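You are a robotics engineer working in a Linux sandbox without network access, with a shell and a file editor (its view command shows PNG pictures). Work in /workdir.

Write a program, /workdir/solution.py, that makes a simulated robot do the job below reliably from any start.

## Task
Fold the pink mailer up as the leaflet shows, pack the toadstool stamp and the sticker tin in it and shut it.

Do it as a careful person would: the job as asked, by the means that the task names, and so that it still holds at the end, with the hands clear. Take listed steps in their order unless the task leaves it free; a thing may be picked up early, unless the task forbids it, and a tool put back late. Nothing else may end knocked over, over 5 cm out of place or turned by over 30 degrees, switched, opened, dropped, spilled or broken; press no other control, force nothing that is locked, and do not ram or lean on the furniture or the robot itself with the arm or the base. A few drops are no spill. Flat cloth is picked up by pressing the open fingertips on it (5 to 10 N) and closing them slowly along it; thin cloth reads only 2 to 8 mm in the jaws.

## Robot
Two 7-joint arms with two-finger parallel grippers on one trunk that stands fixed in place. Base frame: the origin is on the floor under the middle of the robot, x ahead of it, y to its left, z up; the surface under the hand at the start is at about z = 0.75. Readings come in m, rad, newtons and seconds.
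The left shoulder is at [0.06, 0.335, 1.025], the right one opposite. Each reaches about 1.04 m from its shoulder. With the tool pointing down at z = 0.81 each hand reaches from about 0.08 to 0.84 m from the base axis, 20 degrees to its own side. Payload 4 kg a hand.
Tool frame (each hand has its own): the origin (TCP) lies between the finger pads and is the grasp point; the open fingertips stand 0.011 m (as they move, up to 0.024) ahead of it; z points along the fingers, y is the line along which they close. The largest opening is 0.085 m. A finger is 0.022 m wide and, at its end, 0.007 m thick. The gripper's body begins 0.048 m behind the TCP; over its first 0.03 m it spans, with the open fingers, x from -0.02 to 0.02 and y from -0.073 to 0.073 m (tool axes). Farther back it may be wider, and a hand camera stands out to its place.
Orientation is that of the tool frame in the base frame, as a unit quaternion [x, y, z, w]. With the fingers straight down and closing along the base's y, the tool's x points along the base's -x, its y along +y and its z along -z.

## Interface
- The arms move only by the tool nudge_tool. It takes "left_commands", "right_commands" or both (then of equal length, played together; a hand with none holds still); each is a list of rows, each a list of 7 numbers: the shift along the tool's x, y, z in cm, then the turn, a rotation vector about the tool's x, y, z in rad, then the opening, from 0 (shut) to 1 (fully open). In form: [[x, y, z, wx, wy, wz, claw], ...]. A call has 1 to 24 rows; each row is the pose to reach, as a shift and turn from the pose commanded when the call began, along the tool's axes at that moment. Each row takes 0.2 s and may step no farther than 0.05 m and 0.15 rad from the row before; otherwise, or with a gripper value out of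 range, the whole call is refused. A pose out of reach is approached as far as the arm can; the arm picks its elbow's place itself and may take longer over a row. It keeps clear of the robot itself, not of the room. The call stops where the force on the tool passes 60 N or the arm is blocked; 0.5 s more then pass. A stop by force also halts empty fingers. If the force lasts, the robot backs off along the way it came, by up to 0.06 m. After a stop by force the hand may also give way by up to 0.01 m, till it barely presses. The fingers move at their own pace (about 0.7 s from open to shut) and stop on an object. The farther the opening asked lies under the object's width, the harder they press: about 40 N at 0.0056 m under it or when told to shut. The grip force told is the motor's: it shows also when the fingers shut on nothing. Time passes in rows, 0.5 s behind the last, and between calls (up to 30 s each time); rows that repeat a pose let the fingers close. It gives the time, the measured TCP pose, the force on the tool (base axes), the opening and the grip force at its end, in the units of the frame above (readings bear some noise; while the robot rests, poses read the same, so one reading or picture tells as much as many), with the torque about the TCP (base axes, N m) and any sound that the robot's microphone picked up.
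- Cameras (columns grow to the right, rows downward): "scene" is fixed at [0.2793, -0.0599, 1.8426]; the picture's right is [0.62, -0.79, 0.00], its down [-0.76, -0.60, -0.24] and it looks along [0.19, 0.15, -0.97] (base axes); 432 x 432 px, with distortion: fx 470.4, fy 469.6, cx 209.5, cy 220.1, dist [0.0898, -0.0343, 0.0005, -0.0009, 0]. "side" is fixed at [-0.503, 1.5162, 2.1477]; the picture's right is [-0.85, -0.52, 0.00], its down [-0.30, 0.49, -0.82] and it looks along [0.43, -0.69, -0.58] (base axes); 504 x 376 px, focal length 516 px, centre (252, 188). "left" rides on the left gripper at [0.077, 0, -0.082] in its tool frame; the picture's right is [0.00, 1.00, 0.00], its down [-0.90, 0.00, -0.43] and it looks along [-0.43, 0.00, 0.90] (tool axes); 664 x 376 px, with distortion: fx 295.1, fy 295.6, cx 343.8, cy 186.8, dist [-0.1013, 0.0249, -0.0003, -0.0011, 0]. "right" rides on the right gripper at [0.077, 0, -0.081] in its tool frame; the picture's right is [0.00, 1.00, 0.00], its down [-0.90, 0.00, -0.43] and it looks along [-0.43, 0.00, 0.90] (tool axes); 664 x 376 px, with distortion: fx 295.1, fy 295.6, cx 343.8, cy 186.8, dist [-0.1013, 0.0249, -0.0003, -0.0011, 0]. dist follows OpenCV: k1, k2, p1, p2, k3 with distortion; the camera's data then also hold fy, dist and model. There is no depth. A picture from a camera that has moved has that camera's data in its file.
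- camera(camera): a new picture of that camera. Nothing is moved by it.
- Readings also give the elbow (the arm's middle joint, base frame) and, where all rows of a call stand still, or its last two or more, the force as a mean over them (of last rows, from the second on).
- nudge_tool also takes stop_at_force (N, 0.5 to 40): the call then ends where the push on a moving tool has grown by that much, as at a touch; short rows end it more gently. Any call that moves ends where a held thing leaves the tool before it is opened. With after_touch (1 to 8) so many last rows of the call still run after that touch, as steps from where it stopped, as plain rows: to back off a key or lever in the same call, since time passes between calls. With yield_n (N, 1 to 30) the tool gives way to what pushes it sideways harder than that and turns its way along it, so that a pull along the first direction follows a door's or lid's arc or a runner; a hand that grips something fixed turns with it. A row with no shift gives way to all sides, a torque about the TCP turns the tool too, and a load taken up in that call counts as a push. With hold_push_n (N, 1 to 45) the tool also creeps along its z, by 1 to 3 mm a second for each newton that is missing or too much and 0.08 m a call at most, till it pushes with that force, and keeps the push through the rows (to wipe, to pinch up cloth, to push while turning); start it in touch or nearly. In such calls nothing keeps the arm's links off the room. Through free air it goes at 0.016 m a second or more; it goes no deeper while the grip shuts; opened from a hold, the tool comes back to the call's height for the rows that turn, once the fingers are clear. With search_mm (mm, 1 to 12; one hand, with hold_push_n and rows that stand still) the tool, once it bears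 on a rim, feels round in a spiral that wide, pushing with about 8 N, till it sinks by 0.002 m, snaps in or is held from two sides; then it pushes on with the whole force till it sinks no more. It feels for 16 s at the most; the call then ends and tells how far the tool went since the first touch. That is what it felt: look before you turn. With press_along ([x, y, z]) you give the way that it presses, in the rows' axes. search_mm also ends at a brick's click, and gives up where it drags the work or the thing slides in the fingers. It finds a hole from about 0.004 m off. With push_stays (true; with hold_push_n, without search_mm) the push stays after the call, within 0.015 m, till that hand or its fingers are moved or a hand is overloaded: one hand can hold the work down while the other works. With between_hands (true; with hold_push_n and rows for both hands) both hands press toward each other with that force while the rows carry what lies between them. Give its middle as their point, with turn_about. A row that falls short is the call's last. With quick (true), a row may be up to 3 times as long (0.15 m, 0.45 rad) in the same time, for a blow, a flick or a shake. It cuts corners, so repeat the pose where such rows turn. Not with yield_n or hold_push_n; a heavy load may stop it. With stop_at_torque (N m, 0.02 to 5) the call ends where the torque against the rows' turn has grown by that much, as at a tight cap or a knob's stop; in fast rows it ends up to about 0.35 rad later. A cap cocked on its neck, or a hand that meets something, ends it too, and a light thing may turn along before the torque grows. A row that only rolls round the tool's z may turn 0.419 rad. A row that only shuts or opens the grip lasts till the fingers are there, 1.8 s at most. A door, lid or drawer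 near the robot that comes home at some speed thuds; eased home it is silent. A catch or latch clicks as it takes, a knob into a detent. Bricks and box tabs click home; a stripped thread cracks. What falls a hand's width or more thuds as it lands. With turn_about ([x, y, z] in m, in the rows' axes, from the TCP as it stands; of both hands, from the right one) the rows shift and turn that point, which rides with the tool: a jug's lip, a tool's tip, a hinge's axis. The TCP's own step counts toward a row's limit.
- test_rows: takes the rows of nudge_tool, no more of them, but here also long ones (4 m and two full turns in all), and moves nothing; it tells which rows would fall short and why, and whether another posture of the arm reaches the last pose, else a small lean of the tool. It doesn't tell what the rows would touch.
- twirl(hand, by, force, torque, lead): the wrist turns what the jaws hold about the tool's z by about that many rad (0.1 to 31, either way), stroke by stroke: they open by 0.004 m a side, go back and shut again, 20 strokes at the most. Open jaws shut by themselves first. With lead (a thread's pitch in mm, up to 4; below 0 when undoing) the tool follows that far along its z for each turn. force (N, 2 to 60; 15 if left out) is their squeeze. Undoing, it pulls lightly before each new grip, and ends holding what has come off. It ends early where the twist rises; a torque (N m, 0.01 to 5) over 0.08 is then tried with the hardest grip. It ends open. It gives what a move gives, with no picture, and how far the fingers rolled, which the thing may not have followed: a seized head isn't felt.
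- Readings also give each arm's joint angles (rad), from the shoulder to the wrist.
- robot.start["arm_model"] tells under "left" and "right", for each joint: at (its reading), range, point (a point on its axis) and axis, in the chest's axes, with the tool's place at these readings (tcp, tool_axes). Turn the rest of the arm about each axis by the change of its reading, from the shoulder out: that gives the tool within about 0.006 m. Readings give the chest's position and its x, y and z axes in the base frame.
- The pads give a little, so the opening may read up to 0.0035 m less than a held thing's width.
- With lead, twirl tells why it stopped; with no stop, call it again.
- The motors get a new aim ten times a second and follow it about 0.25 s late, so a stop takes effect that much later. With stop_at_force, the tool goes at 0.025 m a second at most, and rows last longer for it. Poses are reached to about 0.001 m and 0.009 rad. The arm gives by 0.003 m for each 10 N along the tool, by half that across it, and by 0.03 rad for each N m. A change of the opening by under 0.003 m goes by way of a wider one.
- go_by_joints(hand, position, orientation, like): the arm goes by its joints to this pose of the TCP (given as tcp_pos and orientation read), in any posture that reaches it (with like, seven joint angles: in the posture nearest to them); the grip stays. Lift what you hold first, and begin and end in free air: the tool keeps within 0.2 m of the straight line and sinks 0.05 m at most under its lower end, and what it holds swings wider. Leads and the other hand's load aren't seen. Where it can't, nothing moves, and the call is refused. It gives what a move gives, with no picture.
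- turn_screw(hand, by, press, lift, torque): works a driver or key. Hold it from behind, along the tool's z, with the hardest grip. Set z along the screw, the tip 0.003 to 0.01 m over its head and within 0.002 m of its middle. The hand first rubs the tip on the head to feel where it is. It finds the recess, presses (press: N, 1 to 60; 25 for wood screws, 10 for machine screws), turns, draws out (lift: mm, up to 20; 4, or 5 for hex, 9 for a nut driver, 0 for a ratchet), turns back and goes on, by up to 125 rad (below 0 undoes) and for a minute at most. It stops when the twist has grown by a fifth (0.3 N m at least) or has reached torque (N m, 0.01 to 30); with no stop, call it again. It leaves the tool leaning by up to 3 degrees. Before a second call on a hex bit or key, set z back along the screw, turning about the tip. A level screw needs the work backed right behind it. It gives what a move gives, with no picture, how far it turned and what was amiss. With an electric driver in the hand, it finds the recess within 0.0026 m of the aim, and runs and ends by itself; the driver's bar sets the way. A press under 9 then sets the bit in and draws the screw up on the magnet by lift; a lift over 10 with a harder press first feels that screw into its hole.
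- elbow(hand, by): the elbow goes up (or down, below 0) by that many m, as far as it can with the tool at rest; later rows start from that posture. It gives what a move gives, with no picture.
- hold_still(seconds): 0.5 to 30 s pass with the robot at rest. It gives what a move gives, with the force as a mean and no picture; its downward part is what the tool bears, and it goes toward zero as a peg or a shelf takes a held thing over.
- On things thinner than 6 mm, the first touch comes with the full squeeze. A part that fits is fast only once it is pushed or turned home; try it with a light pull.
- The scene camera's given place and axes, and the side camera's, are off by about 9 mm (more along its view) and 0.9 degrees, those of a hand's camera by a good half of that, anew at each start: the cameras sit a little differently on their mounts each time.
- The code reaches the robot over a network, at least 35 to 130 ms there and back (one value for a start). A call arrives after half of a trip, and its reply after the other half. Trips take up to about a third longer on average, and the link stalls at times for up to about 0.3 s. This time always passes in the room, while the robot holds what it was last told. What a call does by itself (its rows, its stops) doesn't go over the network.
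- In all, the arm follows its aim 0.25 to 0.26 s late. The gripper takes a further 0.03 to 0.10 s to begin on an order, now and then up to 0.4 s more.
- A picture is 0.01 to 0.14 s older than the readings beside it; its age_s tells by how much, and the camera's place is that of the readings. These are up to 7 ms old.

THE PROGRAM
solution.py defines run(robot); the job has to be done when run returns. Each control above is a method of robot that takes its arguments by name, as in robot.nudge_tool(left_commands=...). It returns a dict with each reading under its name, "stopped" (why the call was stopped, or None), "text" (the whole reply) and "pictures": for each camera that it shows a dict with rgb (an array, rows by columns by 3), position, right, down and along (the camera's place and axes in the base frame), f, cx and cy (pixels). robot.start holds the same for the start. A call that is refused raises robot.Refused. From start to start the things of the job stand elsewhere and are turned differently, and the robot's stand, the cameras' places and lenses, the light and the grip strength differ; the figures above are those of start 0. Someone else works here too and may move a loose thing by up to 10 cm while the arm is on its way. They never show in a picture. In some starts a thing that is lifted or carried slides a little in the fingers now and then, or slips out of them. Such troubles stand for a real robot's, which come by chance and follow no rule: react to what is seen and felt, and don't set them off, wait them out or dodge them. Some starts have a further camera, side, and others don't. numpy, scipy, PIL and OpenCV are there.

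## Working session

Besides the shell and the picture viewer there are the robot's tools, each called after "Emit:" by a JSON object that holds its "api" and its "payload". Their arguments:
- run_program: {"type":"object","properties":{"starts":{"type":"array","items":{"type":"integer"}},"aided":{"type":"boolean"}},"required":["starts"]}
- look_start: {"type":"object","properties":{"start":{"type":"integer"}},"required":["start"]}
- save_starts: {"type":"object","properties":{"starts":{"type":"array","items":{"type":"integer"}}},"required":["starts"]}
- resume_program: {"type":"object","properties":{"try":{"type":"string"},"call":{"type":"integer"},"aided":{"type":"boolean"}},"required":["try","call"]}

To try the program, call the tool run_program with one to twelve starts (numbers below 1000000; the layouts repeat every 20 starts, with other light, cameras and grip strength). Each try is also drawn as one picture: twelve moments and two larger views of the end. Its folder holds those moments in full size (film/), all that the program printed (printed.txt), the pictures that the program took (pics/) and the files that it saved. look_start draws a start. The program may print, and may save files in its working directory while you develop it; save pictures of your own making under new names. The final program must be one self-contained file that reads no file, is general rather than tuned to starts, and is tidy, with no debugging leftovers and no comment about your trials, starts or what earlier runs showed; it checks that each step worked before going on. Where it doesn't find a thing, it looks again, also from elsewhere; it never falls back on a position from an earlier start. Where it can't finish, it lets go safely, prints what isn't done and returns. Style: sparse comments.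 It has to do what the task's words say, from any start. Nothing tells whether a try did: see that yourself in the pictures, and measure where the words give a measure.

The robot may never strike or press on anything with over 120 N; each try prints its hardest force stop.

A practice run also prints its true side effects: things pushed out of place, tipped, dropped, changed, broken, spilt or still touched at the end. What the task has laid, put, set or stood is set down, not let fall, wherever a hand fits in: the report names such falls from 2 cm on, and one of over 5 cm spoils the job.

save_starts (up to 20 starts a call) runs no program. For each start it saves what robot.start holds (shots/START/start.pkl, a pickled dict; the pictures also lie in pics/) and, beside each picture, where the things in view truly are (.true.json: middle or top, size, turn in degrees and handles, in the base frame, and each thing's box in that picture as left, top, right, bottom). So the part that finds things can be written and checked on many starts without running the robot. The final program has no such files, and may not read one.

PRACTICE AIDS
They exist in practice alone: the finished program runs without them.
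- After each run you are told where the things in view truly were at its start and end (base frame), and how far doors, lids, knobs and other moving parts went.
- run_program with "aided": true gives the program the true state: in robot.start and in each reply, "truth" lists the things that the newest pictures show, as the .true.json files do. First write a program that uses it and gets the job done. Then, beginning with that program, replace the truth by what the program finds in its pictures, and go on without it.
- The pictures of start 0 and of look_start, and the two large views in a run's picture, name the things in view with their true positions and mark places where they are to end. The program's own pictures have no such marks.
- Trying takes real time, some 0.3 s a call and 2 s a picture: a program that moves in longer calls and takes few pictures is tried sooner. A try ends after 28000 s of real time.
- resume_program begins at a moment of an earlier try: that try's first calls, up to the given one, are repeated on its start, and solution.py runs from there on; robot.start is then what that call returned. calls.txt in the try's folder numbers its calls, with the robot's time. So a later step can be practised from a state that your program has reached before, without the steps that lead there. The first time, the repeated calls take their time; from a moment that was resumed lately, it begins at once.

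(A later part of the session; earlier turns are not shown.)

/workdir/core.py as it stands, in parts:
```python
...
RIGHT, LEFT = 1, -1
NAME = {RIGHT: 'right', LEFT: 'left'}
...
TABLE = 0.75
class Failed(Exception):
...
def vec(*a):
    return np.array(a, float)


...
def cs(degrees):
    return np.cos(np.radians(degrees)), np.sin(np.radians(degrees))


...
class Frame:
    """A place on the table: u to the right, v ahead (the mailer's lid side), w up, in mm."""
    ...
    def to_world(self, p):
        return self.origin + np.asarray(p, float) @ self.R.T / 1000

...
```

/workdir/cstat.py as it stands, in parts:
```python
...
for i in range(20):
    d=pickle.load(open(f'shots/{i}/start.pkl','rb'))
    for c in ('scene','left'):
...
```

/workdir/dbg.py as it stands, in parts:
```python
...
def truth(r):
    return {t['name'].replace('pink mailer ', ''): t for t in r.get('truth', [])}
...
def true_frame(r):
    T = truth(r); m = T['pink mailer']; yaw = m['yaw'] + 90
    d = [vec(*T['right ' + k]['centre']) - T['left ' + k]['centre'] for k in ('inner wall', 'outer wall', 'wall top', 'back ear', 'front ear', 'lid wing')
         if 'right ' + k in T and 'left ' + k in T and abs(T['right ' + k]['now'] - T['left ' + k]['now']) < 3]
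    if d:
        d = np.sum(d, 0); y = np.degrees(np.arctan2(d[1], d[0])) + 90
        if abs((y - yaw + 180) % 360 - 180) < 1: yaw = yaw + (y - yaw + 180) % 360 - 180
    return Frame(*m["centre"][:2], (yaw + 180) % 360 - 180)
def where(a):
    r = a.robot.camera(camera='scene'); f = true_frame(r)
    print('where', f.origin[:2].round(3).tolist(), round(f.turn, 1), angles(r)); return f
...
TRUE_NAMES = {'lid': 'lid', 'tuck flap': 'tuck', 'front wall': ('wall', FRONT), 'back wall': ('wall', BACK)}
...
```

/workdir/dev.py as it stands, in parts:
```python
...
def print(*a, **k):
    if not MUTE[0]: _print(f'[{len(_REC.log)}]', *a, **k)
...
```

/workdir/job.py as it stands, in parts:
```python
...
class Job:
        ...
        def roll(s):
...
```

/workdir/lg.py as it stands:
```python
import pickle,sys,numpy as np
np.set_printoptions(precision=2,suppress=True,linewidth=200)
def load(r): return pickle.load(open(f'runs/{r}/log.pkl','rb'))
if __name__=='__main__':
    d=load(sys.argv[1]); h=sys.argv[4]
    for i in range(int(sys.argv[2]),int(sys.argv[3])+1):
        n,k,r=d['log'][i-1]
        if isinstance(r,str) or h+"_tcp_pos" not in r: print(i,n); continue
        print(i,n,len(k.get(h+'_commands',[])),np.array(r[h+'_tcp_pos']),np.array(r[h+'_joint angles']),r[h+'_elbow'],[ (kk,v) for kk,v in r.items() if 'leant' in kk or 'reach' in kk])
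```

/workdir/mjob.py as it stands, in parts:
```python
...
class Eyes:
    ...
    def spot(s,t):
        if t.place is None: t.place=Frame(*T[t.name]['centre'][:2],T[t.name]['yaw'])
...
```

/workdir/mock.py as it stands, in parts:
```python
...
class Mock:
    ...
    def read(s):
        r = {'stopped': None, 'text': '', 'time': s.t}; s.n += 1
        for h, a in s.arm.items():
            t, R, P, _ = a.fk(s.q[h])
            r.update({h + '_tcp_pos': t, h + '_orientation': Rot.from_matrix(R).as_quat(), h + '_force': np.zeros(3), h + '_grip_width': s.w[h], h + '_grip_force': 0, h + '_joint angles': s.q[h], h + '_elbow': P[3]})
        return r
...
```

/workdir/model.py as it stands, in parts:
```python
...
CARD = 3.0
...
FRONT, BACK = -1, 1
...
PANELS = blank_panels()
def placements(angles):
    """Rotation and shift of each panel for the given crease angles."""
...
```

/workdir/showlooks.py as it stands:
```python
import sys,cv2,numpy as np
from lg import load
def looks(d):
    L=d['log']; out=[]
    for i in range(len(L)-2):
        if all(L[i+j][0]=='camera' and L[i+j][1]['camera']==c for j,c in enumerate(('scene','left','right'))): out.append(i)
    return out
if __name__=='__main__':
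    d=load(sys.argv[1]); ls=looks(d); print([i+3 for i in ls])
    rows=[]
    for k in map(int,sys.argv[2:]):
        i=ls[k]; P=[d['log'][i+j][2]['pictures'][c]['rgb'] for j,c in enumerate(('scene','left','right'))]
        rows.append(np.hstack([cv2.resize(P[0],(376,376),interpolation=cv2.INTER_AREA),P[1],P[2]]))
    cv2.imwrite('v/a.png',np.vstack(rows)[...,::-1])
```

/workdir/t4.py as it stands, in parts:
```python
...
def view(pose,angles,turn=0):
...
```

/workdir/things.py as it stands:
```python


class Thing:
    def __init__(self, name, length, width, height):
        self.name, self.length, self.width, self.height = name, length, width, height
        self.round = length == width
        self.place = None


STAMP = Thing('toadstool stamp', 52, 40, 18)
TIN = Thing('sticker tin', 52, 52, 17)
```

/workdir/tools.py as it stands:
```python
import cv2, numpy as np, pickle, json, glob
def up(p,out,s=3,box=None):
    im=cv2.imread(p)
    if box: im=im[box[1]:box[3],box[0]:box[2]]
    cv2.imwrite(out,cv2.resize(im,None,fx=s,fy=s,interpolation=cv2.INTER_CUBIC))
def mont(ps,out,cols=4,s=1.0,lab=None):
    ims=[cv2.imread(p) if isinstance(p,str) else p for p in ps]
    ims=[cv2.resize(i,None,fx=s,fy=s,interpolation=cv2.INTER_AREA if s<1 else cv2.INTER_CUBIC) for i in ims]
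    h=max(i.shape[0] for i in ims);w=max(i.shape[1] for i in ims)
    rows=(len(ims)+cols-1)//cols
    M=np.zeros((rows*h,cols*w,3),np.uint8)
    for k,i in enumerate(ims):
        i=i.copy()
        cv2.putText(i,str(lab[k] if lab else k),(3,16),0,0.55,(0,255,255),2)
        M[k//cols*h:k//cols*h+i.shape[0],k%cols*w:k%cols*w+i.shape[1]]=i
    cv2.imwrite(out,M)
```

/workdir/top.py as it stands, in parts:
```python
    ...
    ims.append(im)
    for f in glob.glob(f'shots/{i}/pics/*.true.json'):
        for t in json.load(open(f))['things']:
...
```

View /workdir/v/a.png

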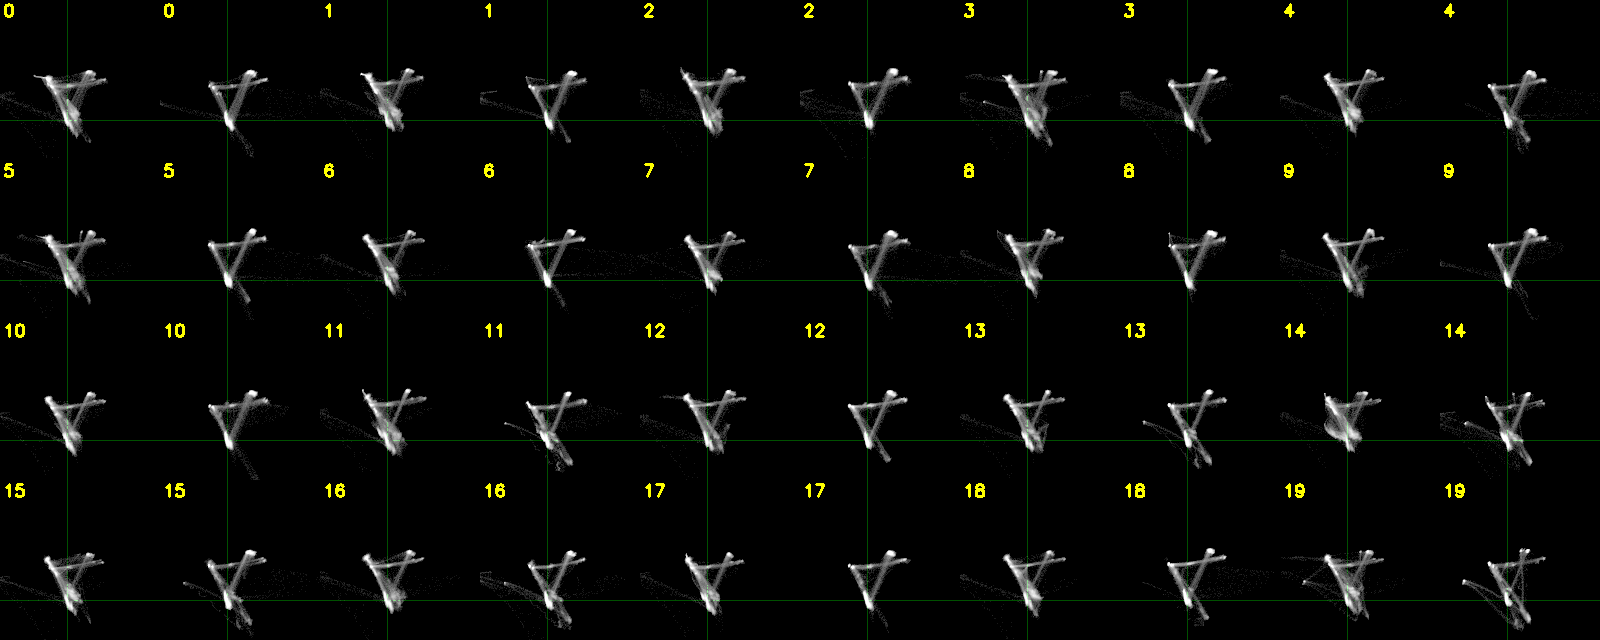

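```bash
cd /workdir && cat > t8.py <<'E'
from lg import *; import cv2
from showlooks import looks
from cstat_lib import *
d=load('027_start1'); ls=looks(d)
for run in ('027_start1','027_start15'):
  d=load(run); ls=looks(d)
  for c,j in (('scene',0),('left',1),('right',2)):
    print(run,c,[ (woodof(d['log'][i+j][2]['pictures'][c]).round(2)[[0,2]].tolist(),int(np.median(d['log'][i+j][2]['pictures'][c]['rgb'][...,1]))) for i in ls[::3]])
d=load('027_start1'); ls=looks(d)
T=[]
for k,j,c,box in ((12,1,'left',(0,0,400,250)),(15,2,'right',(264,0,664,250))):
    p=d['log'][ls[k]+j][2]['pictures'][c]; w=woodof(p); im=p['rgb'].astype('f4')/w
    pl=im[...,0]-im[...,1]+.45*(im[...,2]-im[...,1])
    g=cv2.cvtColor(np.clip(pl*3+40,0,255).astype('u1'),cv2.COLOR_GRAY2BGR)
    cr=lambda x:cv2.resize(x[box[1]:box[3],box[0]:box[2]],None,fx=2.2,fy=2.2,interpolation=cv2.INTER_CUBIC)
    T.append(np.hstack([cr(p['rgb'][...,::-1]),cr(g)]))
cv2.imwrite('v/a.png',np.vstack(T))
E
cat > cstat_lib.py <<'E'
import numpy as np,cv2
def proj(p,X):
    c=(X-p['position'])@np.array([p['right'],p['down'],p['along']]).T
    x=c[:,0]/c[:,2];y=c[:,1]/c[:,2];r=x*x+y*y;k1,k2=p.get('dist',[0,0])[:2]
    s=1+k1*r+k2*r*r
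    return np.stack([p['f']*x*s+p['cx'],p.get('fy',p['f'])*y*s+p['cy']],1)
def woodof(p):
    im=cv2.GaussianBlur(p['rgb'].astype('f4'),(0,0),1)+2
    X=np.array([(x,y,.75) for x in np.arange(.33,.66,.01) for y in np.arange(-.5,.5,.01)])
    q=np.round(proj(p,X)).astype(int); h,w=im.shape[:2]; q=q[(q>=0).all(1)&(q<(w,h)).all(1)]
    S=im[q[:,1],q[:,0]]; S=S[(S[:,1]>50)&(S[:,0]<250)]; b=S[:,2]/S[:,1]
    lo=np.percentile(b,10); return np.median(S[b<lo+.07]/S[b<lo+.07,1:2],0)
E
python3 t8.py
```

```text
027_start1 scene [([1.2599999904632568, 0.6899999976158142], 133), ([1.2599999904632568, 0.6899999976158142], 134), ([1.2599999904632568, 0.6899999976158142], 132), ([1.2599999904632568, 0.6899999976158142], 128), ([1.2599999904632568, 0.6899999976158142], 128), ([1.2599999904632568, 0.6899999976158142], 127)]
027_start1 left [([1.2200000286102295, 0.7200000286102295], 138), ([1.2100000381469727, 0.7300000190734863], 144), ([1.2200000286102295, 0.7300000190734863], 129), ([1.2200000286102295, 0.7300000190734863], 136), ([1.2100000381469727, 0.7300000190734863], 149), ([1.2200000286102295, 0.7300000190734863], 139)]
027_start1 right [([1.1399999856948853, 0.7300000190734863], 140), ([1.149999976158142, 0.7200000286102295], 141), ([1.149999976158142, 0.7300000190734863], 137), ([1.149999976158142, 0.7300000190734863], 145), ([1.149999976158142, 0.7300000190734863], 143), ([1.149999976158142, 0.7300000190734863], 139)]
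027_start15 scene [([1.1200000047683716, 0.75], 148), ([1.1200000047683716, 0.7599999904632568], 143), ([1.1200000047683716, 0.7599999904632568], 148), ([1.1200000047683716, 0.7599999904632568], 148), ([1.1200000047683716, 0.7599999904632568], 145)]
027_start15 left [([1.149999976158142, 0.7200000286102295], 133), ([1.149999976158142, 0.7300000190734863], 140), ([1.149999976158142, 0.7300000190734863], 146), ([1.149999976158142, 0.7300000190734863], 147), ([1.159999966621399, 0.7300000190734863], 138)]
027_start15 right [([1.1299999952316284, 0.7599999904632568], 137), ([1.1299999952316284, 0.7699999809265137], 149), ([1.1399999856948853, 0.7599999904632568], 145), ([1.1299999952316284, 0.7599999904632568], 154), ([1.1299999952316284, 0.7699999809265137], 160)]
```

View /workdir/v/a.png

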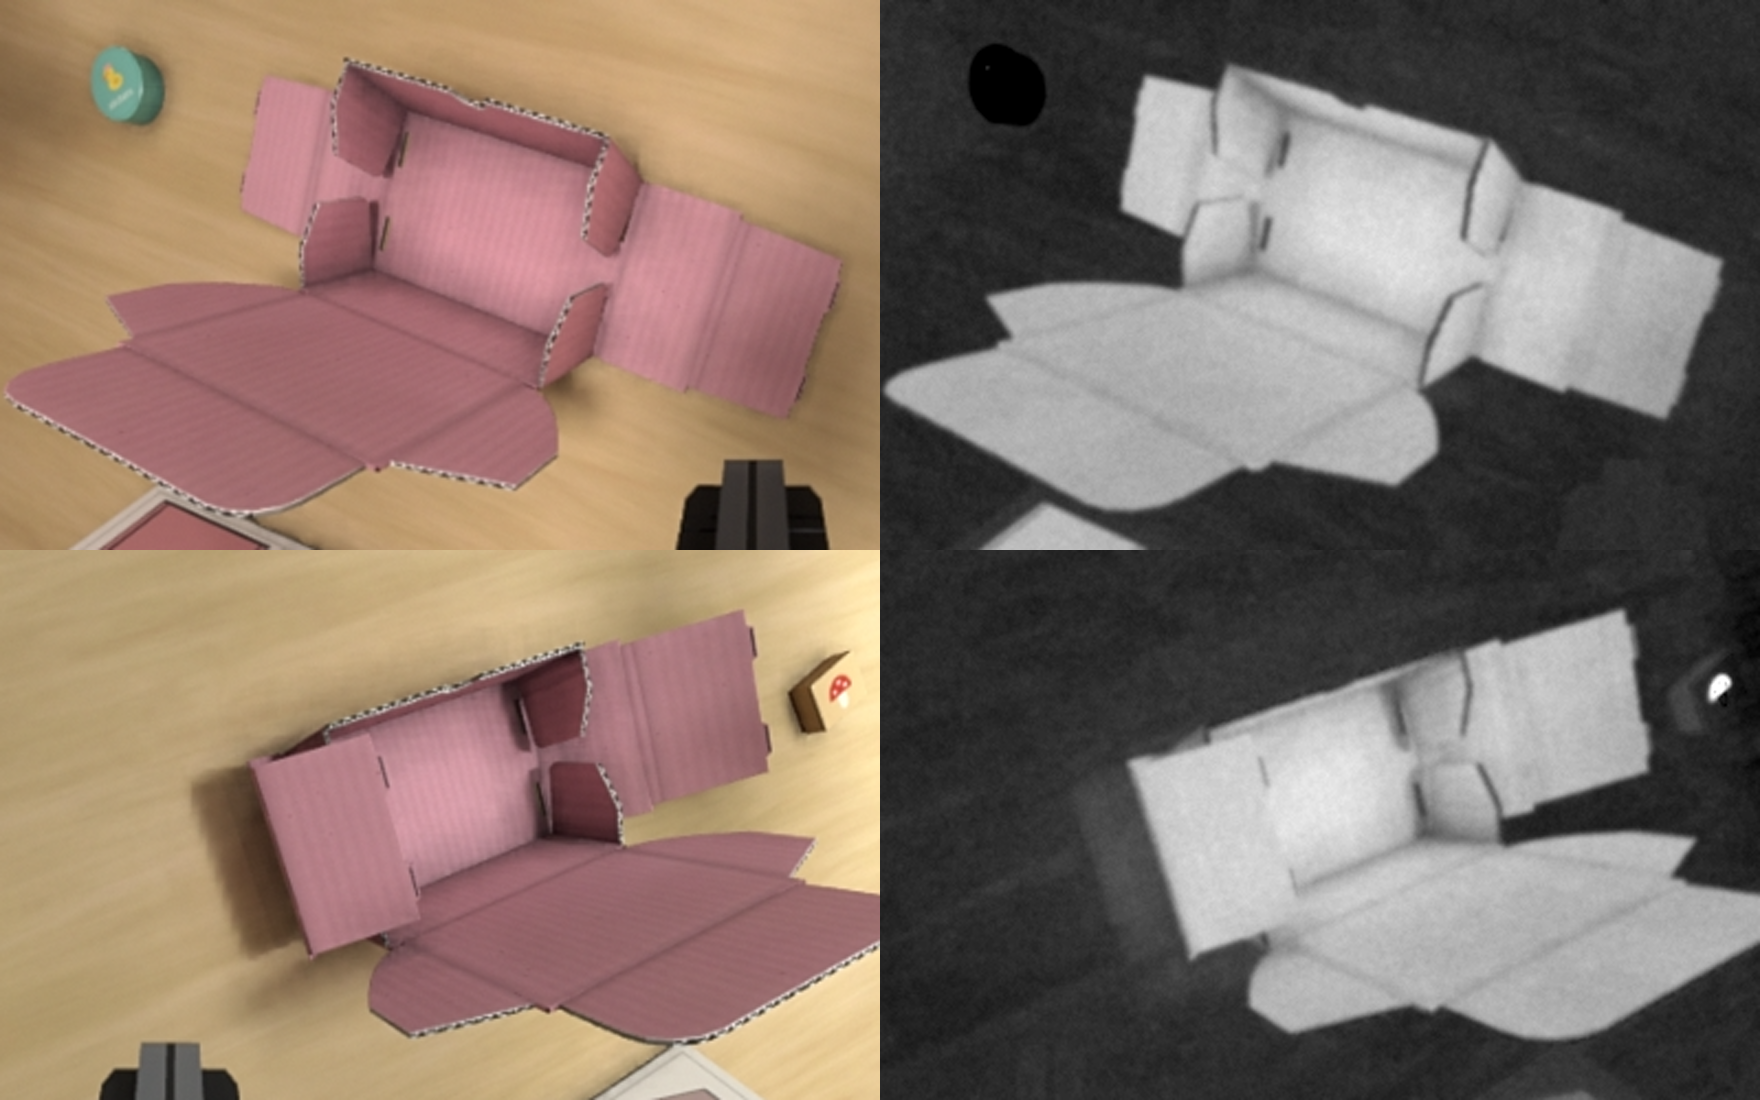

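```bash
cd /workdir && cat > t9.py <<'E'
from lg import *; import cv2
from tools import mont
T=[]
for run in ('027_start1','027_start4','027_start9'):
    L=load(run)['log']
    for i in range(1,len(L)-1):
        if L[i][0]=='camera' and L[i][1]['camera']!='scene' and L[i-1][0]!='camera' and L[i+1][0]!='camera':
            T.append(L[i][2]['pictures'][L[i][1]['camera']]['rgb'][...,::-1].copy())
mont(T[:6],'v/a.png',3,.85)
E
python3 t9.py
```

```text
(no output)
```

View /workdir/v/a.png

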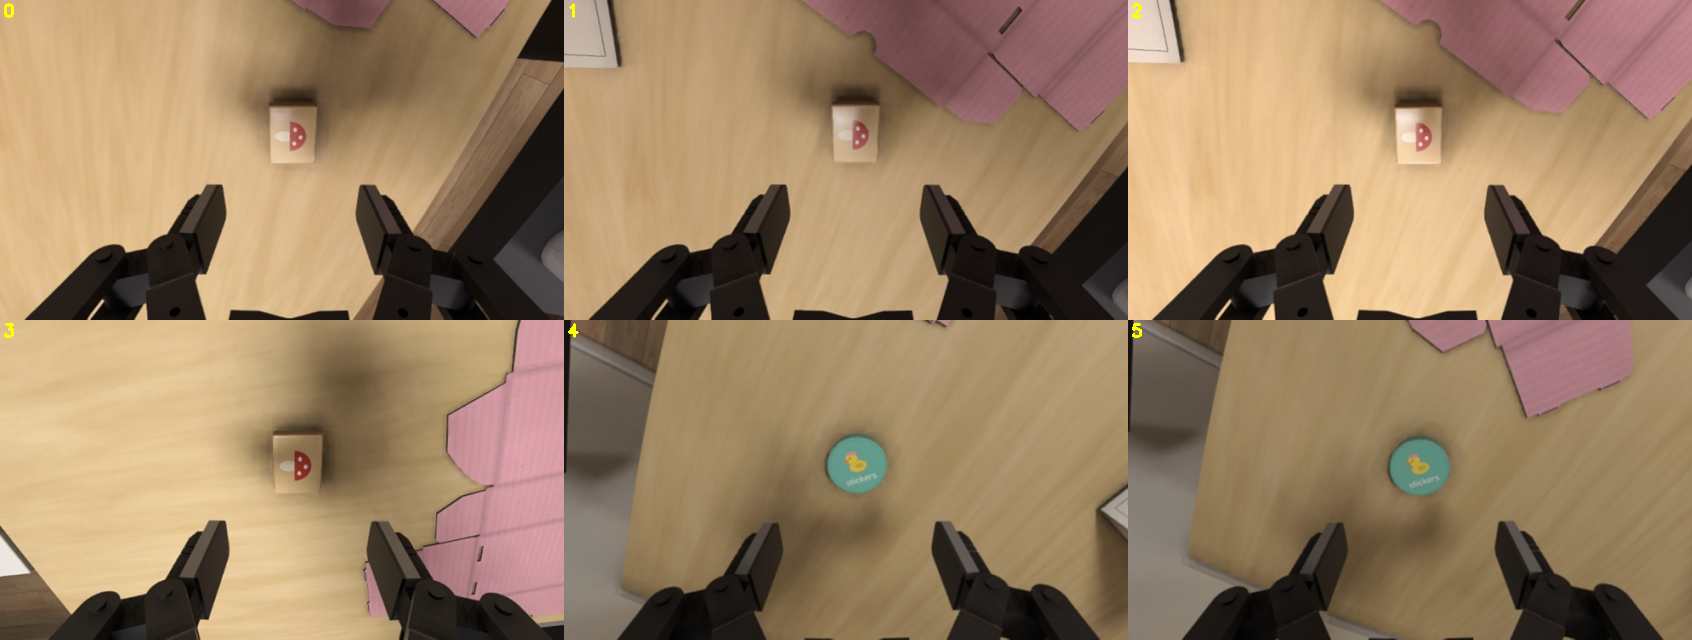

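```bash
cd /workdir && cat > eyes.py <<'E'


CREASES = [name for name in PANELS if name != 'base']


def rim(outline, spacing=7.0):
    """Points along a panel's outline, and the outward normal at each."""
    points, normals = [], []
    following = np.roll(outline, -1, axis=0)
    sense = np.sign(np.cross(outline, following)[:, 2].sum())
    for a, b in zip(outline, following):
        length = np.linalg.norm(b - a)
        n = int(length / spacing)
        points += [a + (b - a) * (i + 0.5) / n for i in range(n)]
        normals += [np.cross(b - a, W) * sense / length] * n
    return np.reshape(points, (-1, 3)), np.reshape(normals, (-1, 3))


RIMS = {name: rim(panel[3]) for name, panel in PANELS.items()}


def posed(state):
    """Each panel's place in the room (m). A state is x, y (mm), the turn and the crease angles."""
    frame = Frame(*state[:2] / 1000, state[2])
    return {name: (frame.R @ R / 1000, frame.to_world(t))
            for name, (R, t) in placements(dict(zip(CREASES, state[3:]))).items()}


def sample(image, pixels):
    pixels = np.float32(pixels).reshape(len(pixels), -1, 2)
    return cv2.remap(np.float32(image), pixels, None, cv2.INTER_LINEAR)


class Camera:
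    def __init__(self):
        self.wood = None
        self.shift, self.tilt = np.zeros(3), np.zeros(3)


class View:
    """A picture, with its colours taken relative to the table's."""

    def __init__(self, camera, picture):
        self.camera = camera
        self.position = vec(*picture['position'])
        self.axes = np.array([picture[key] for key in ('right', 'down', 'along')])
        self.focal = vec(picture['f'], picture.get('fy', picture['f']))
        self.centre = vec(picture['cx'], picture['cy'])
        self.lens = vec(*picture.get('dist', np.zeros(5)))
        rgb = cv2.GaussianBlur(np.float32(picture['rgb']), (0, 0), 0.7) + 2
        if camera.wood is None:
            camera.wood = self.table_colour(rgb)
        red, green, blue = cv2.split(rgb / camera.wood)
        warm, cool = np.log(red / green), np.log(blue / green)
        self.glow = red - green + 0.45 * (blue - green)
        self.rosy = (warm + 0.45 * cool) * (red > 45)
        self.pink = (self.rosy > 0.15) & (cool > 0.15)
        self.wood = (abs(self.rosy) < 0.18) & (cool < 0.13) & (green > 40)
        self.teal = (self.rosy < -0.16) & (warm < -0.24)
        self.votes = np.float32(self.pink) - self.wood

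    def table_colour(self, rgb):
        grid = np.mgrid[0.33:0.66:0.01, -0.5:0.5:0.01, TABLE:1].reshape(3, -1).T
        colours = sample(rgb, self.project(grid))[:, 0]
        colours = colours[(colours[:, 1] > 50) & (colours[:, 0] < 252)]
        if len(colours) < 50:
            raise Failed('a camera does not show the table')
        colours /= colours[:, 1:2]
        return np.median(colours[colours[:, 2] < np.percentile(colours[:, 2], 10) + 0.07], axis=0)

    def project(self, points):
        c = (points - self.position) @ self.axes.T
        c = c + np.cross(self.camera.tilt, c) + self.camera.shift
        x, y = c[:, :2].T / np.maximum(c[:, 2], 0.03)
        k1, k2, p1, p2, _ = self.lens
        r = np.minimum(x * x + y * y, 2.5)
        k = 1 + k1 * r + k2 * r * r + 2 * (p1 * y + p2 * x)
        return np.c_[x * k + p2 * r, y * k + p1 * r] * self.focal + self.centre

    def on_level(self, pixels, z):
        rays = cv2.undistortPoints(((pixels - self.centre) / self.focal)[:, None], np.eye(3), self.lens)[:, 0]
        rays = np.c_[rays, np.ones(len(rays))]
        rays = (rays - np.cross(self.camera.tilt, rays)) @ self.axes
        eye = self.position - self.camera.shift @ self.axes
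        return eye + rays * (z - eye[2]) / np.minimum(rays[:, 2:], -0.05)

    def silhouette(self, placed):
        corners = [PANELS[name][3] @ R.T + t for name, (R, t) in placed.items()]
        pixels = np.int32(self.project(np.vstack(corners)) * 8)
        mask = np.zeros(self.pink.shape, np.uint8)
        for polygon in np.split(pixels, np.cumsum([len(c) for c in corners[:-1]])):
            cv2.fillPoly(mask, [polygon], 1, shift=3)
        return mask

    def edges(self, placed, reach):
        """Pairs points of the model's outline with the nearest border between pink and wood."""
        found, mask = {}, self.silhouette(placed)
        offsets = np.arange(-reach - 1, reach + 1.1, 0.5)
        for name, (R, t) in placed.items():
            points, normals = RIMS[name]
            sight = (self.position - t) @ R * 1e6 - points
            facing = sight[:, 2] / np.linalg.norm(sight, axis=1)
            points = points + np.outer(np.sign(facing), W) * CARD / 2
            at, out, side = (self.project((points + d) @ R.T + t) for d in (0, normals, np.cross(W, normals)))
            across = (side - at)[:, ::-1] * (1, -1)
            across *= np.sign(np.sum(across * (out - at), axis=1))[:, None]
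            across /= np.linalg.norm(across, axis=1)[:, None] + 1e-9
            profile = sample(self.glow, at[:, None] + across[:, None] * offsets[:, None])
            fall = profile[:, :-2] - profile[:, 2:]
            rows, i = np.arange(len(at)), np.argmax(fall[:, 1:-1], axis=1) + 1
            a, b, c = (fall[rows, i + k] for k in (-1, 0, 1))
            border = at + across * (offsets[i + 1] + (c - a) / (4 * np.maximum(2 * b - a - c, 1e-3)))[:, None]
            good = ((abs(facing) > 0.12) & (b >= a) & (b >= c) & (b > 5) & (sample(mask, at + 4 * across)[:, 0] == 0)
                    & (sample(self.pink, border - 2 * across)[:, 0] > 0.5)
                    & (sample(self.wood, border + 4 * across)[:, 0] > 0.5))
            found[name] = points[good], across[good], border[good]
        _, across, border = (np.vstack(part) for part in zip(*found.values()))

        def misses(placed):
            points = np.vstack([found[name][0] @ R.T + t for name, (R, t) in placed.items()])
            return np.sum((self.project(points) - border) * across, axis=1)
        return misses

    def cut_edges(self):
        """The card's cut edges, where they show as pale lines on the pink."""
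        lines = cv2.morphologyEx(self.glow, cv2.MORPH_BLACKHAT, np.ones((7, 7)))
        return cv2.GaussianBlur(np.clip(lines - 4, 0, 20), (0, 0), 1.5)

    def patches(self, mask, z):
        """Middle, area (mm²), long axis and mean rosiness of each patch, taken to lie at that height."""
        for contour in cv2.findContours(np.uint8(mask), cv2.RETR_LIST, cv2.CHAIN_APPROX_NONE)[0]:
            x, y, w, h = cv2.boundingRect(contour)
            if 10 < len(contour) < 500 and cv2.contourArea(contour, True) < 0:
                m = cv2.moments(np.float32(self.on_level(cv2.convexHull(contour)[:, 0], z)[:, :2] * 1000))
                if m['m00'] > 0:
                    yield (vec(m['m10'], m['m01']) / m['m00'] / 1000, m,
                           self.rosy[y:y + h, x:x + w][mask[y:y + h, x:x + w]].mean())


class Eyes:
    def __init__(self, robot):
        self.robot = robot
        self.cameras = {name: Camera() for name in ('scene', *NAME.values())}
        self.state = np.zeros(3 + len(CREASES))
        self.views = []

    @property
    def frame(self):
        return Frame(*self.state[:2] / 1000, (self.state[2] + 180) % 360 - 180)

    @property
    def angles(self):
        return dict(zip(CREASES, self.state[3:]))

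    def take(self, *names):
        return [View(self.cameras[name], self.robot.camera(camera=name)['pictures'][name]) for name in names]

    def look(self):
        self.views = self.take(*self.cameras)

    def cover(self, state):
        """Pink pixels less wooden ones within the model's silhouette."""
        placed = posed(state)
        return sum(float(np.vdot(view.votes, np.float32(view.silhouette(placed)))) for view in self.views)

    def agreement(self, views):
        """The share of pink among the pink and wooden pixels within the model's silhouette."""
        masks = [cv2.erode(view.silhouette(posed(self.state)), np.ones((3, 3))) > 0 for view in views]
        pink = sum(view.pink[mask].sum() for view, mask in zip(views, masks))
        wood = sum(view.wood[mask].sum() for view, mask in zip(views, masks))
        return pink / (pink + wood + 1), pink

    def climb(self, state, steps):
        """Slides and turns the model while that covers more pink."""
        best = self.cover(state)
        moves = np.eye(len(state))[:3] * vec(1, 1, 0.4)[:, None]
        for step in steps:
            for _ in range(12):
                before = best
                for move in (*moves, *-moves):
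                    score = self.cover(state + step * move)
                    if score > best:
                        best, state = score, state + step * move
                if best == before:
                    break
        return state

    def search(self, state):
        """Tries the model all round the pink that lies on the table."""
        points = np.vstack([view.on_level(np.argwhere(view.pink)[::11, ::-1], TABLE) for view in self.views])
        points = points[(points[:, 0] < 0.72) & (points[:, 0] > 0.15) & (abs(points[:, 1]) < 0.45)]
        if len(points) < 100:
            return state
        middle = Frame(*np.median(points, axis=0)[:2])
        guesses = [np.r_[(middle.origin - Frame(0, 0, turn).R @ (0, 0.05, 0))[:2] * 1000, turn, state[3:]]
                   for turn in range(-180, 180, 15)]
        guesses = [self.climb(guess, (24, 12)) for guess in sorted(guesses, key=self.cover)[-5:]]
        return self.climb(max(guesses, key=self.cover), (6, 3))

    def scan(self, name, angles, score):
        trials = np.tile(self.state, (len(angles), 1))
        trials[:, 3 + CREASES.index(name)] = angles
        self.state = max(trials, key=score)

    def refine(self, prior, spread):
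        """Fits the model's outline to the borders in the pictures."""
        for reach in (8, 4, 2):
            edges = [view.edges(posed(self.state), reach) for view in self.views]

            def misses(state):
                placed = posed(state)
                return np.concatenate([softened(edge(placed), reach / 3) for edge in edges] + [(state - prior) / spread])
            self.state = solve(misses, self.state)

    def find_blank(self):
        self.state = self.search(self.state)
        return self.agreement(self.views)[0] > 0.85

    def calibrate(self, views):
        """Fits the flat blank's place and the errors of the cameras' mounts to views from several sides."""
        cameras = list(self.cameras.values())

        def apply(x):
            self.state[:3] = x[:3]
            for camera, error in zip(cameras, x[3:].reshape(-1, 6)):
                camera.shift, camera.tilt = error[:3] * 0.008, error[3:] * 0.012
            return posed(self.state)

        x = np.r_[self.state[:3], np.zeros(6 * len(cameras))]
        for reach in (16, 12, 8, 4, 2):
            edges = [view.edges(apply(x), reach) for view in views]

            def misses(x):
                placed = apply(x)
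                return np.concatenate([softened(edge(placed), reach / 3) for edge in edges] + [x[3:]])
            x = solve(misses, x)
        apply(x)
        if self.agreement(views)[0] < 0.985:
            raise Failed('the pictures of the blank do not agree')

    def follow(self, near, expected):
        """Finds the mailer's place and its creases' angles anew; `expected` tells which may have changed."""
        prior = np.r_[near.origin[:2] * 1000, near.turn, [expected.get(*item) for item in self.angles.items()]]
        spread = np.r_[50, 50, 20, [15 if name in expected else 4 if abs(angle) > 8 else 1
                                    for name, angle in self.angles.items()]]
        for start in (lambda: prior, lambda: self.search(prior)):
            self.state = start()
            for steps in ((16, 8, 4), (4, 2)):
                self.state = self.climb(self.state, steps)
                for name in expected:
                    self.scan(name, np.arange(-20, 111, 5),
                              lambda state: self.cover(state) - 3 * abs(state - prior)[3:].sum())
            self.refine(np.where(spread == 15, self.state, prior), spread)
            share, count = self.agreement(self.views)
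            if share > 0.98 and count > 8000:
                return True
        return False

    def mailer_moved(self):
        share, count = self.agreement(self.take('scene'))
        return share < 0.95 and count > 300


def softened(misses, scale):
    """Residuals whose squares grow slowly beyond the scale."""
    return np.sign(misses) * np.sqrt(np.log1p((misses / scale) ** 2)) * 0.4


def solve(misses, x):
    for _ in range(3):
        now = misses(x)
        J = np.array([(misses(x + d) - now) / 0.01 for d in np.eye(len(x)) * 0.01]).T
        x = x - np.linalg.lstsq(J, now, rcond=None)[0]
    return x
E
cat > ev.py <<'E'
import sys,time,pickle,re
from lg import load
src=''.join(open(f).read() for f in ('core.py','model.py','things.py','dbg.py','eyes.py'))
exec(compile(src,'src','exec'))
class Play:
    def __init__(s,L): s.L=L; s.i=0
    def camera(s,camera):
        n,k,r=s.L[s.i]; assert n=='camera' and k['camera']==camera,(s.i,n,k); s.i+=1; return r
def looks(L):
    return [i for i in range(len(L)-2) if all(L[i+j][0]=='camera' and L[i+j][1]['camera']==c for j,c in enumerate(('scene','left','right')))]
def tstate(L,i,back=0):
    T={}
    for j in list(range(max(0,i-back),i+3)):
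        if not isinstance(L[j][2],str): T.update({t['name']:t for t in L[j][2].get('truth',[])})
    r={'truth':list(T.values())}; f=true_frame(r); TT=truth(r)
    return f,{v:TT[k]['now'] for k,v in TRUE_NAMES.items() if k in TT},TT
def draw(E,out='v/a.png'):
    T=[]
    for v in E.views:
        im=np.clip(v.glow*2+50,0,255).astype('u1'); im=cv2.cvtColor(cv2.resize(im,None,fx=2,fy=2,interpolation=cv2.INTER_CUBIC),cv2.COLOR_GRAY2BGR)
        for n,(R,t) in posed(E.state).items(): cv2.polylines(im,[np.int32((v.project(PANELS[n][3]@R.T+t)*2+.5)*8)],True,(0,0,255),1,cv2.LINE_AA,3)
        T.append(im)
    a=np.vstack([T[1][:560,:1328],T[2][:560,:1328]]); b=np.zeros((1120,600,3),'u1'); h=min(864,T[0].shape[0]); b[:h]=T[0][:h,130:730]
    cv2.imwrite(out,np.hstack([a,b]))
def short(k): return k if isinstance(k,str) else k[0]+''.join('+' if x>0 else '-' for x in k[1:])
def start(L):
    P=Play(L); E=Eyes(P); E.cameras={k:E.cameras[k] for k in ('scene','left','right')}; ls=looks(L)
    P.i=ls[0]; t=time.time(); E.look(); ok=E.find_blank(); f,_,_=tstate(L,ls[0])
    print(' find',ok,((E.frame.origin-f.origin)[:2]*1000).round(1),round(E.frame.turn-f.turn,1),np.round(E.agreement(E.views),3),round(time.time()-t,1))
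    views=E.views+[View(E.cameras[k['camera']],r['pictures'][k['camera']]) for n,k,r in L[ls[0]+3:ls[1]] if n=='camera']
    t=time.time(); E.calibrate(views)
    print(' calib',((E.frame.origin-f.origin)[:2]*1000).round(1),round(E.frame.turn-f.turn,1),np.round(E.agreement(views),4),round(time.time()-t,1),*[np.r_[c.shift*1000,np.degrees(c.tilt)].round(1) for c in E.cameras.values()])
    return P,E,ls
if __name__=='__main__':
  for run in sys.argv[1:]:
    L=load(run)['log']; print(run); P,E,ls=start(L)
E
python3 ev.py 027_start1 027_start4 027_start9 027_start15
```

```text
027_start1
 find True [-3.  -3.5] 0.4 [     0.98 100079.  ] 0.7
 calib [ 0.6 -0.6] 0.1 [     1. 262863.] 2.3 [ 2.2 -1.2 11.8  0.3  0.7 -0.1] [-0.9 -5.6  5.3  0.3  0.   0.3] [-1.1  0.5  4.9  0.1 -0.1  0.3]
027_start4
 find True [2.6 2.2] -0.5 [    0.98 98901.  ] 0.7
 calib [0.5 0.7] -0.2 [     1. 268336.] 2.4 [ 0.7  4.3 -7.  -0.2  0.3 -0.6] [ 2.6  0.  -2.2 -0.5  0.3 -0. ] [-0.8  1.2 14.6 -0.3  0.3 -0.7]
027_start9
 find True [6.2 3.8] 0.9 [     0.99 104219.  ] 0.7
 calib [-0.3  0.3] 0.3 [     1. 278619.] 2.1 [-1.3 -3.5 11.   0.6  0.3  0.9] [ 3.2  3.5  7.2 -0.5 -0.3  0.5] [ 1.9  1.9 -2.6  0.1  0.2  0.1]
027_start15
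 find True [-3.6 -8. ] 0.3 [    0.99 96169.  ] 0.5
 calib [-1.2 -0.2] 0.1 [     1. 273960.] 2.0 [ 3.9  4.2 -1.7 -0.3  0.5 -0.9] [ -4.5  -0.9 -12.1   0.4  -0.   -0.5] [-2.6 -0.9 -8.7  0.4 -0.5  0.2]
```

```bash
cd /workdir && cat > ev2.py <<'E'
from ev import *
def expect(w):
    s=RIGHT if 'right' in w else LEFT; e=BACK if 'back' in w else FRONT
    if 'outer wall' in w: return {('outer',s):42}
    if w.startswith('lift'): return {('wall',e):44}
    if w.startswith('stand'): return {('wall',e):84,('ear',RIGHT,e):-15,('ear',LEFT,e):-15}
    if 'ears' in w: return {('ear',s,x):89 for x in (BACK,FRONT)}
    if 'inner wall' in w: return {('outer',s):90,('top',s):82,('inner',s):98,('wall',BACK):89,('wall',FRONT):86}
    if 'wing' in w: return {('wing',s):91}
    if 'tuck' in w: return {'tuck':44}
    if 'lid' in w: return {'lid':91,'tuck':89}
    return {}
def runit(run,stop=None,verbose=True):
    L=load(run)['log']; print(run); P,E,ls=start(L)
    marks=[(int(a),b) for a,b in re.findall(r'\[(\d+)\] > (.*)',open(f'runs/{run}/printed.txt').read())]
    for k,i in enumerate(ls[1:],1):
        w=[b for a,b in marks if ls[k-1]+3<=a<=i]; w=w[-1] if w else ''
        f,A,TT=tstate(L,i); near=Frame(*f.origin[:2]+.004,f.turn+2) if 'slide' in w else E.frame
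        f,A2,TT=tstate(L,i,2); A={**A2,**A}
        P.i=i; E.look(); t=time.time(); ok=E.follow(near,expect(w)); a=E.angles
        print(f'{k} {w[:22]:22s}',ok,f'{E.agreement(E.views)[0]:.3f}',((E.frame.origin-f.origin)[:2]*1000).round(1),round((E.frame.turn-f.turn+180)%360-180,1),f'{time.time()-t:.1f}s',
              ' '.join(f'{short(n)}={a[n]:.0f}/{A[n]:.0f}' for n in a if n in A and abs(a[n]-A[n])>2.5),'|',' '.join(f'{short(n)}={a[n]:.0f}' for n in a if n not in A and n[0]=='wall' and a[n]>5))
        if k==stop: draw(E); break
    return E
if __name__=='__main__':
    for r in sys.argv[1:]: r,*s=r.split('@'); runit(r,int(s[0]) if s else None)
E
python3 ev2.py 027_start1 027_start15
```

```text
027_start1
 find True [-3.  -3.5] 0.4 [     0.98 100079.  ] 0.6
 calib [ 0.6 -0.6] 0.1 [     1. 262863.] 2.2 [ 2.2 -1.2 11.8  0.3  0.7 -0.1] [-0.9 -5.6  5.3  0.3  0.   0.3] [-1.1  0.5  4.9  0.1 -0.1  0.3]
1                        True 1.000 [ 0.4 -0.6] 0.1 1.0s  | 
2 move the toadstool sta True 1.000 [ 0.3 -0.7] 0.1 1.1s  | 
3 move the toadstool sta True 1.000 [ 0.4 -0.7] 0.1 1.3s  | 
4 move the toadstool sta True 1.000 [ 0.4 -0.7] 0.1 0.9s  | 
5 slide the mailer withi True 1.000 [-0.1 -0.4] 0.2 1.4s  | 
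6 lift the back wall     True 1.000 [ 0.  -0.7] 0.1 1.3s  | 
7 stand the back wall up True 1.000 [ 0.1 -0.5] 0.1 2.0s  | 
8 slide the mailer withi True 1.000 [ 0.3 -0.8] 0.2 1.8s  | wall+=84
9 lift the front wall    True 1.000 [ 0.3 -0.6] 0.2 1.4s  | 
10 stand the front wall u True 1.000 [ 0.2 -0.7] 0.2 2.0s  | wall-=85 wall+=83
11 fold the right ears in True 1.000 [ 0.2 -0.7] 0.1 1.9s  | wall-=81 wall+=75
12 fold the left ears in  True 1.000 [ 0.3 -0.6] 0.1 1.7s  | wall-=78 wall+=75
13 lift the right outer w True 1.000 [ 0.3 -0.5] 0.1 1.1s  | wall+=75
14 lift the left outer wa True 1.000 [-0.2 -0.3] 0.1 1.3s  | wall-=78 wall+=75
15 click the right inner  True 1.000 [-0.3 -0.9] 0.5 2.4s top+=37/32 inner+=97/70 | wall-=85 wall+=81
16 click the right inner  True 1.000 [-0.1 -0.7] 0.1 2.5s ear++=88/83 inner+=93/70 | wall-=85 wall+=82
17 click the right inner  True 1.000 [-0.4 -1. ] 0.3 2.9s inner+=92/70 | wall-=85 wall+=82
027_start15
 find True [-3.6 -8. ] 0.3 [    0.99 96169.  ] 0.5
 calib [-1.2 -0.2] 0.1 [     1. 273960.] 1.7 [ 3.9  4.2 -1.7 -0.3  0.5 -0.9] [ -4.5  -0.9 -12.1   0.4  -0.   -0.5] [-2.6 -0.9 -8.7  0.4 -0.5  0.2]
1                        True 1.000 [-1.4 -0.2] 0.1 1.0s  | 
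2 slide the mailer withi True 1.000 [-0.9 -1. ] 0.2 1.9s  | 
3 lift the back wall     True 1.000 [-1.  -0.9] 0.2 1.0s  | 
4 stand the back wall up True 1.000 [-1.  -0.7] 0.2 1.6s  | 
5 slide the mailer withi True 1.000 [-1.1 -1.1] 0.1 1.5s  | wall+=83
6 lift the front wall    True 1.000 [-0.7 -0.5] 0.1 1.5s  | wall-=42 wall+=82
7 stand the front wall u True 1.000 [-1.3 -0.2] 0.1 2.0s  | 
8 fold the right ears in True 1.000 [-1.4 -0.1] 0.1 1.9s ear+-=88/90 | wall-=80 wall+=75
9 fold the left ears in  True 1.000 [-1.5 -0.2] 0.2 1.8s  | wall-=80 wall+=75
10 lift the right outer w True 1.000 [-1.1 -0.7] 0.1 1.5s  | wall+=75
11 lift the left outer wa True 1.000 [-1.6 -0.4] 0.1 1.6s  | wall-=81 wall+=75
12 click the right inner  True 1.000 [-1.5 -0.9] 0.1 2.3s top+=35/31 inner+=94/71 | wall-=86 wall+=79
13 click the right inner  True 1.000 [-0.8  0.1] 0.1 2.6s top+=35/32 inner+=94/71 | wall-=86 wall+=81
14 click the right inner  True 1.000 [-0.9 -0.8] 0.2 2.9s ear++=90/87 inner+=90/71 ear-+=90/87 | wall-=86 wall+=81
```

```bash
cd /workdir && python3 - <<'E'
s=open('eyes.py').read()
a=s.index("    def patches("); b=s.index("class Eyes:")
s=s[:a]+'''    def patches(self, mask, z):
        """Moments (mm) and mean rosiness of each small patch, taken to lie at that height."""
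        count, labels, boxes, _ = cv2.connectedComponentsWithStats(np.uint8(mask))
        for i in range(1, count):
            if 20 < boxes[i, cv2.CC_STAT_AREA] < 12000:
                hull = cv2.convexHull(cv2.findNonZero(np.uint8(labels == i)))[:, 0]
                yield cv2.moments(np.float32(self.on_level(hull, z)[:, :2] * 1000)), self.rosy[labels == i].mean()

    def tins(self):
        for m, _ in self.patches(self.teal, TABLE + TIN.height / 2000):
            if 1500 < m['m00'] < 4500:
                place = Frame(m['m10'] / m['m00'] / 1000, m['m01'] / m['m00'] / 1000)
                yield min(m['m00'], 2200) / np.linalg.norm(place.origin - self.position) ** 0.2, place

    def stamps(self):
        """The toadstool's red cap is a half disc that lies along the stamp, just off its middle."""
        for m, rosy in self.patches(self.rosy > 0.3, TABLE + STAMP.height / 1000):
            if 120 < m['m00'] < 560 and rosy > 0.45:
                turn = np.degrees(np.arctan2(2 * m['mu11'], m['mu20'] - m['mu02'])) / 2
                y, x = np.multiply(cs(turn), (1, -1))
                skew = m['mu30'] * x ** 3 + 3 * m['mu21'] * x * x * y + 3 * m['mu12'] * x * y * y + m['mu03'] * y ** 3
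                middle = vec(m['m10'], m['m01']) / m['m00'] - vec(x, y) * np.sign(skew) * 5
                yield rosy, Frame(*middle / 1000, turn)


'''+s[b:]
s=s.replace('''    def mailer_moved(self):''','''    def spot(self, thing, views):
        """Places the thing where the views show it best, and tells if they show it."""
        seen = [(quality, place) for view in views for quality, place in (view.tins() if thing.round else view.stamps())
                if 0.2 < place.origin[0] < 0.73 and abs(place.origin[1]) < 0.62]
        if seen:
            thing.place = max(seen, key=lambda item: item[0])[1]
        return bool(seen)

    def mailer_moved(self):''')
open('eyes.py','w').write(s)
E
cat > ev3.py <<'E'
from ev import *
import json,glob
def rep1(v,T,tag):
    out=''
    for th in (STAMP,TIN):
        C=list(v.tins() if th.round else v.stamps()); t=T.get(th.name)
        for q,p in C:
            if not(0.2 < p.origin[0] < 0.73 and abs(p.origin[1]) < 0.62): continue
            e=(p.origin[:2]-t['centre'][:2])*1000 if t else None
            if e is None or np.linalg.norm(e)>30: out+=f' [FALSE {th.name[:4]} {q:.2f} {p.origin[:2]}]'
            else: out+=f' {th.name[:4]} {q:.2f} {e.round(0)}'+('' if th.round else f' {(p.turn-t["yaw"]+90)%180-90:.0f}deg')
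    return f' {tag}:'+out if out else ''
if sys.argv[1]=='shots':
  for i in range(20):
    d=pickle.load(open(f'shots/{i}/start.pkl','rb')); T={}
    for f in glob.glob(f'shots/{i}/pics/*.true.json'): T.update({t['name']:t for t in json.load(open(f))['things']})
    print(i,*[rep1(View(Camera(),d['pictures'][c]),T,c[0]) for c in ('scene','left','right')])
else:
  for run in sys.argv[1:]:
    L=load(run)['log']; P,E,ls=start(L); T={}
    for i,(n,k,r) in enumerate(L):
        if isinstance(r,str): continue
        T.update({t['name']:t for t in r.get('truth',[])})
        if n=='camera':
            o=rep1(View(E.cameras[k['camera']],r['pictures'][k['camera']]),T,k['camera'][0])
            close=L[i-1][0]!='camera' and k['camera']!='scene' and L[i+1][0]!='camera'
            if 'FALSE' in o or close: print(i+1,o)
E
python3 ev3.py shots; python3 ev3.py 027_start1 027_start4 027_start9
```

```text
0  s: stic 2143.24 [ -3. -15.]  l: toad 0.57 [-8.  4.] 2deg  r: stic 2634.86 [ 3. -8.]
1  s: stic 2164.67 [ -6. -13.]   r: stic 2695.07 [ 2. -2.]
2  s: stic 2065.67 [ 4. -2.]  l: stic 2445.04 [ -8. -12.]  r: toad 0.49 [-3. -5.] 1deg stic 2561.00 [-3. -5.]
3  s: [FALSE stic 2057.49 [ 0.57 -0.35]]  l: stic 2410.48 [ -3. -16.]  r: stic 2749.80 [ 6. -1.]
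4  s: stic 2187.40 [  2. -15.]  l: toad 0.57 [5. 6.] 0deg  r: stic 2704.88 [8. 3.]
5  s: stic 2015.94 [-18.   8.]  l: toad 0.61 [8. 2.] -1deg  r: stic 2643.54 [11. -2.]
6  s: stic 2143.68 [ -6. -11.]  l: toad 0.64 [7. 3.] -0deg  r: stic 2484.27 [5. 8.]
7   l: toad 0.68 [-3.  6.] -0deg  r: stic 2661.70 [-3. -1.]
8  s: stic 2110.87 [ 4. 20.]   r: stic 2743.77 [ 3. -0.]
9  s: stic 2141.11 [13. -5.]   r: stic 2714.78 [1. 1.]
10  s: stic 2135.33 [ 2. -1.]   r: stic 2593.84 [ 6. -6.]
11  s: stic 2131.71 [9. 6.]  l: toad 0.47 [7. 4.] -0deg 
12  s: stic 2022.80 [-1. -9.]   r: stic 2600.25 [2. 0.]
13  s: stic 2160.25 [6. 0.]   r: toad 0.55 [-3. 10.] 0deg stic 2597.68 [-2. -2.]
14  s: stic 2026.62 [10. -1.]  l: stic 2334.42 [-7. -6.]  r: stic 2528.97 [ 1. -2.]
15  s: stic 2157.85 [ 15. -21.]  l: toad 0.51 [-11.   1.] 0deg  r: stic 2535.20 [ -7. -15.]
16  s: toad 0.48 [ 1. 15.] -4deg stic 2051.49 [-5. 17.]  l: toad 0.48 [8. 1.] -0deg stic 2415.03 [13.  1.]  r: stic 2642.76 [-2. -2.]
17  s: stic 2139.47 [  4. -26.]   r: stic 2657.26 [-1. -1.]
18  s: stic 2145.51 [ 8. -0.]  l: toad 0.50 [-0.  2.] -0deg  r: toad 0.63 [-2. -7.] -8deg stic 2618.36 [ 5. -5.]
19    r: stic 2605.51 [6. 0.]
 find True [-3.  -3.5] 0.4 [     0.98 100079.  ] 0.7
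 calib [ 0.6 -0.6] 0.1 [     1. 262863.] 1.4 [ 2.2 -1.2 11.8  0.3  0.7 -0.1] [-0.9 -5.6  5.3  0.3  0.   0.3] [-1.1  0.5  4.9  0.1 -0.1  0.3]
19  l: toad 0.52 [ 1. -0.] -1deg
29  l: toad 0.49 [ 2. -0.] -3deg
41  l: toad 0.48 [ 1. -1.] -1deg
 find True [2.6 2.2] -0.5 [    0.98 98901.  ] 0.4
 calib [0.5 0.7] -0.2 [     1. 268336.] 1.3 [ 0.7  4.3 -7.  -0.2  0.3 -0.6] [ 2.6  0.  -2.2 -0.5  0.3 -0. ] [-0.8  1.2 14.6 -0.3  0.3 -0.7]
18  l: toad 0.75 [2. 2.] 1deg
33  r: stic 2983.90 [-0. -2.]
79  r: stic 2984.15 [-1. -2.]
 find True [6.2 3.8] 0.9 [     0.99 104219.  ] 0.5
 calib [-0.3  0.3] 0.3 [     1. 278619.] 1.3 [-1.3 -3.5 11.   0.6  0.3  0.9] [ 3.2  3.5  7.2 -0.5 -0.3  0.5] [ 1.9  1.9 -2.6  0.1  0.2  0.1]
17  r: stic 2980.18 [ 1. -3.]
65  r: stic 2979.60 [ 1. -2.]
```

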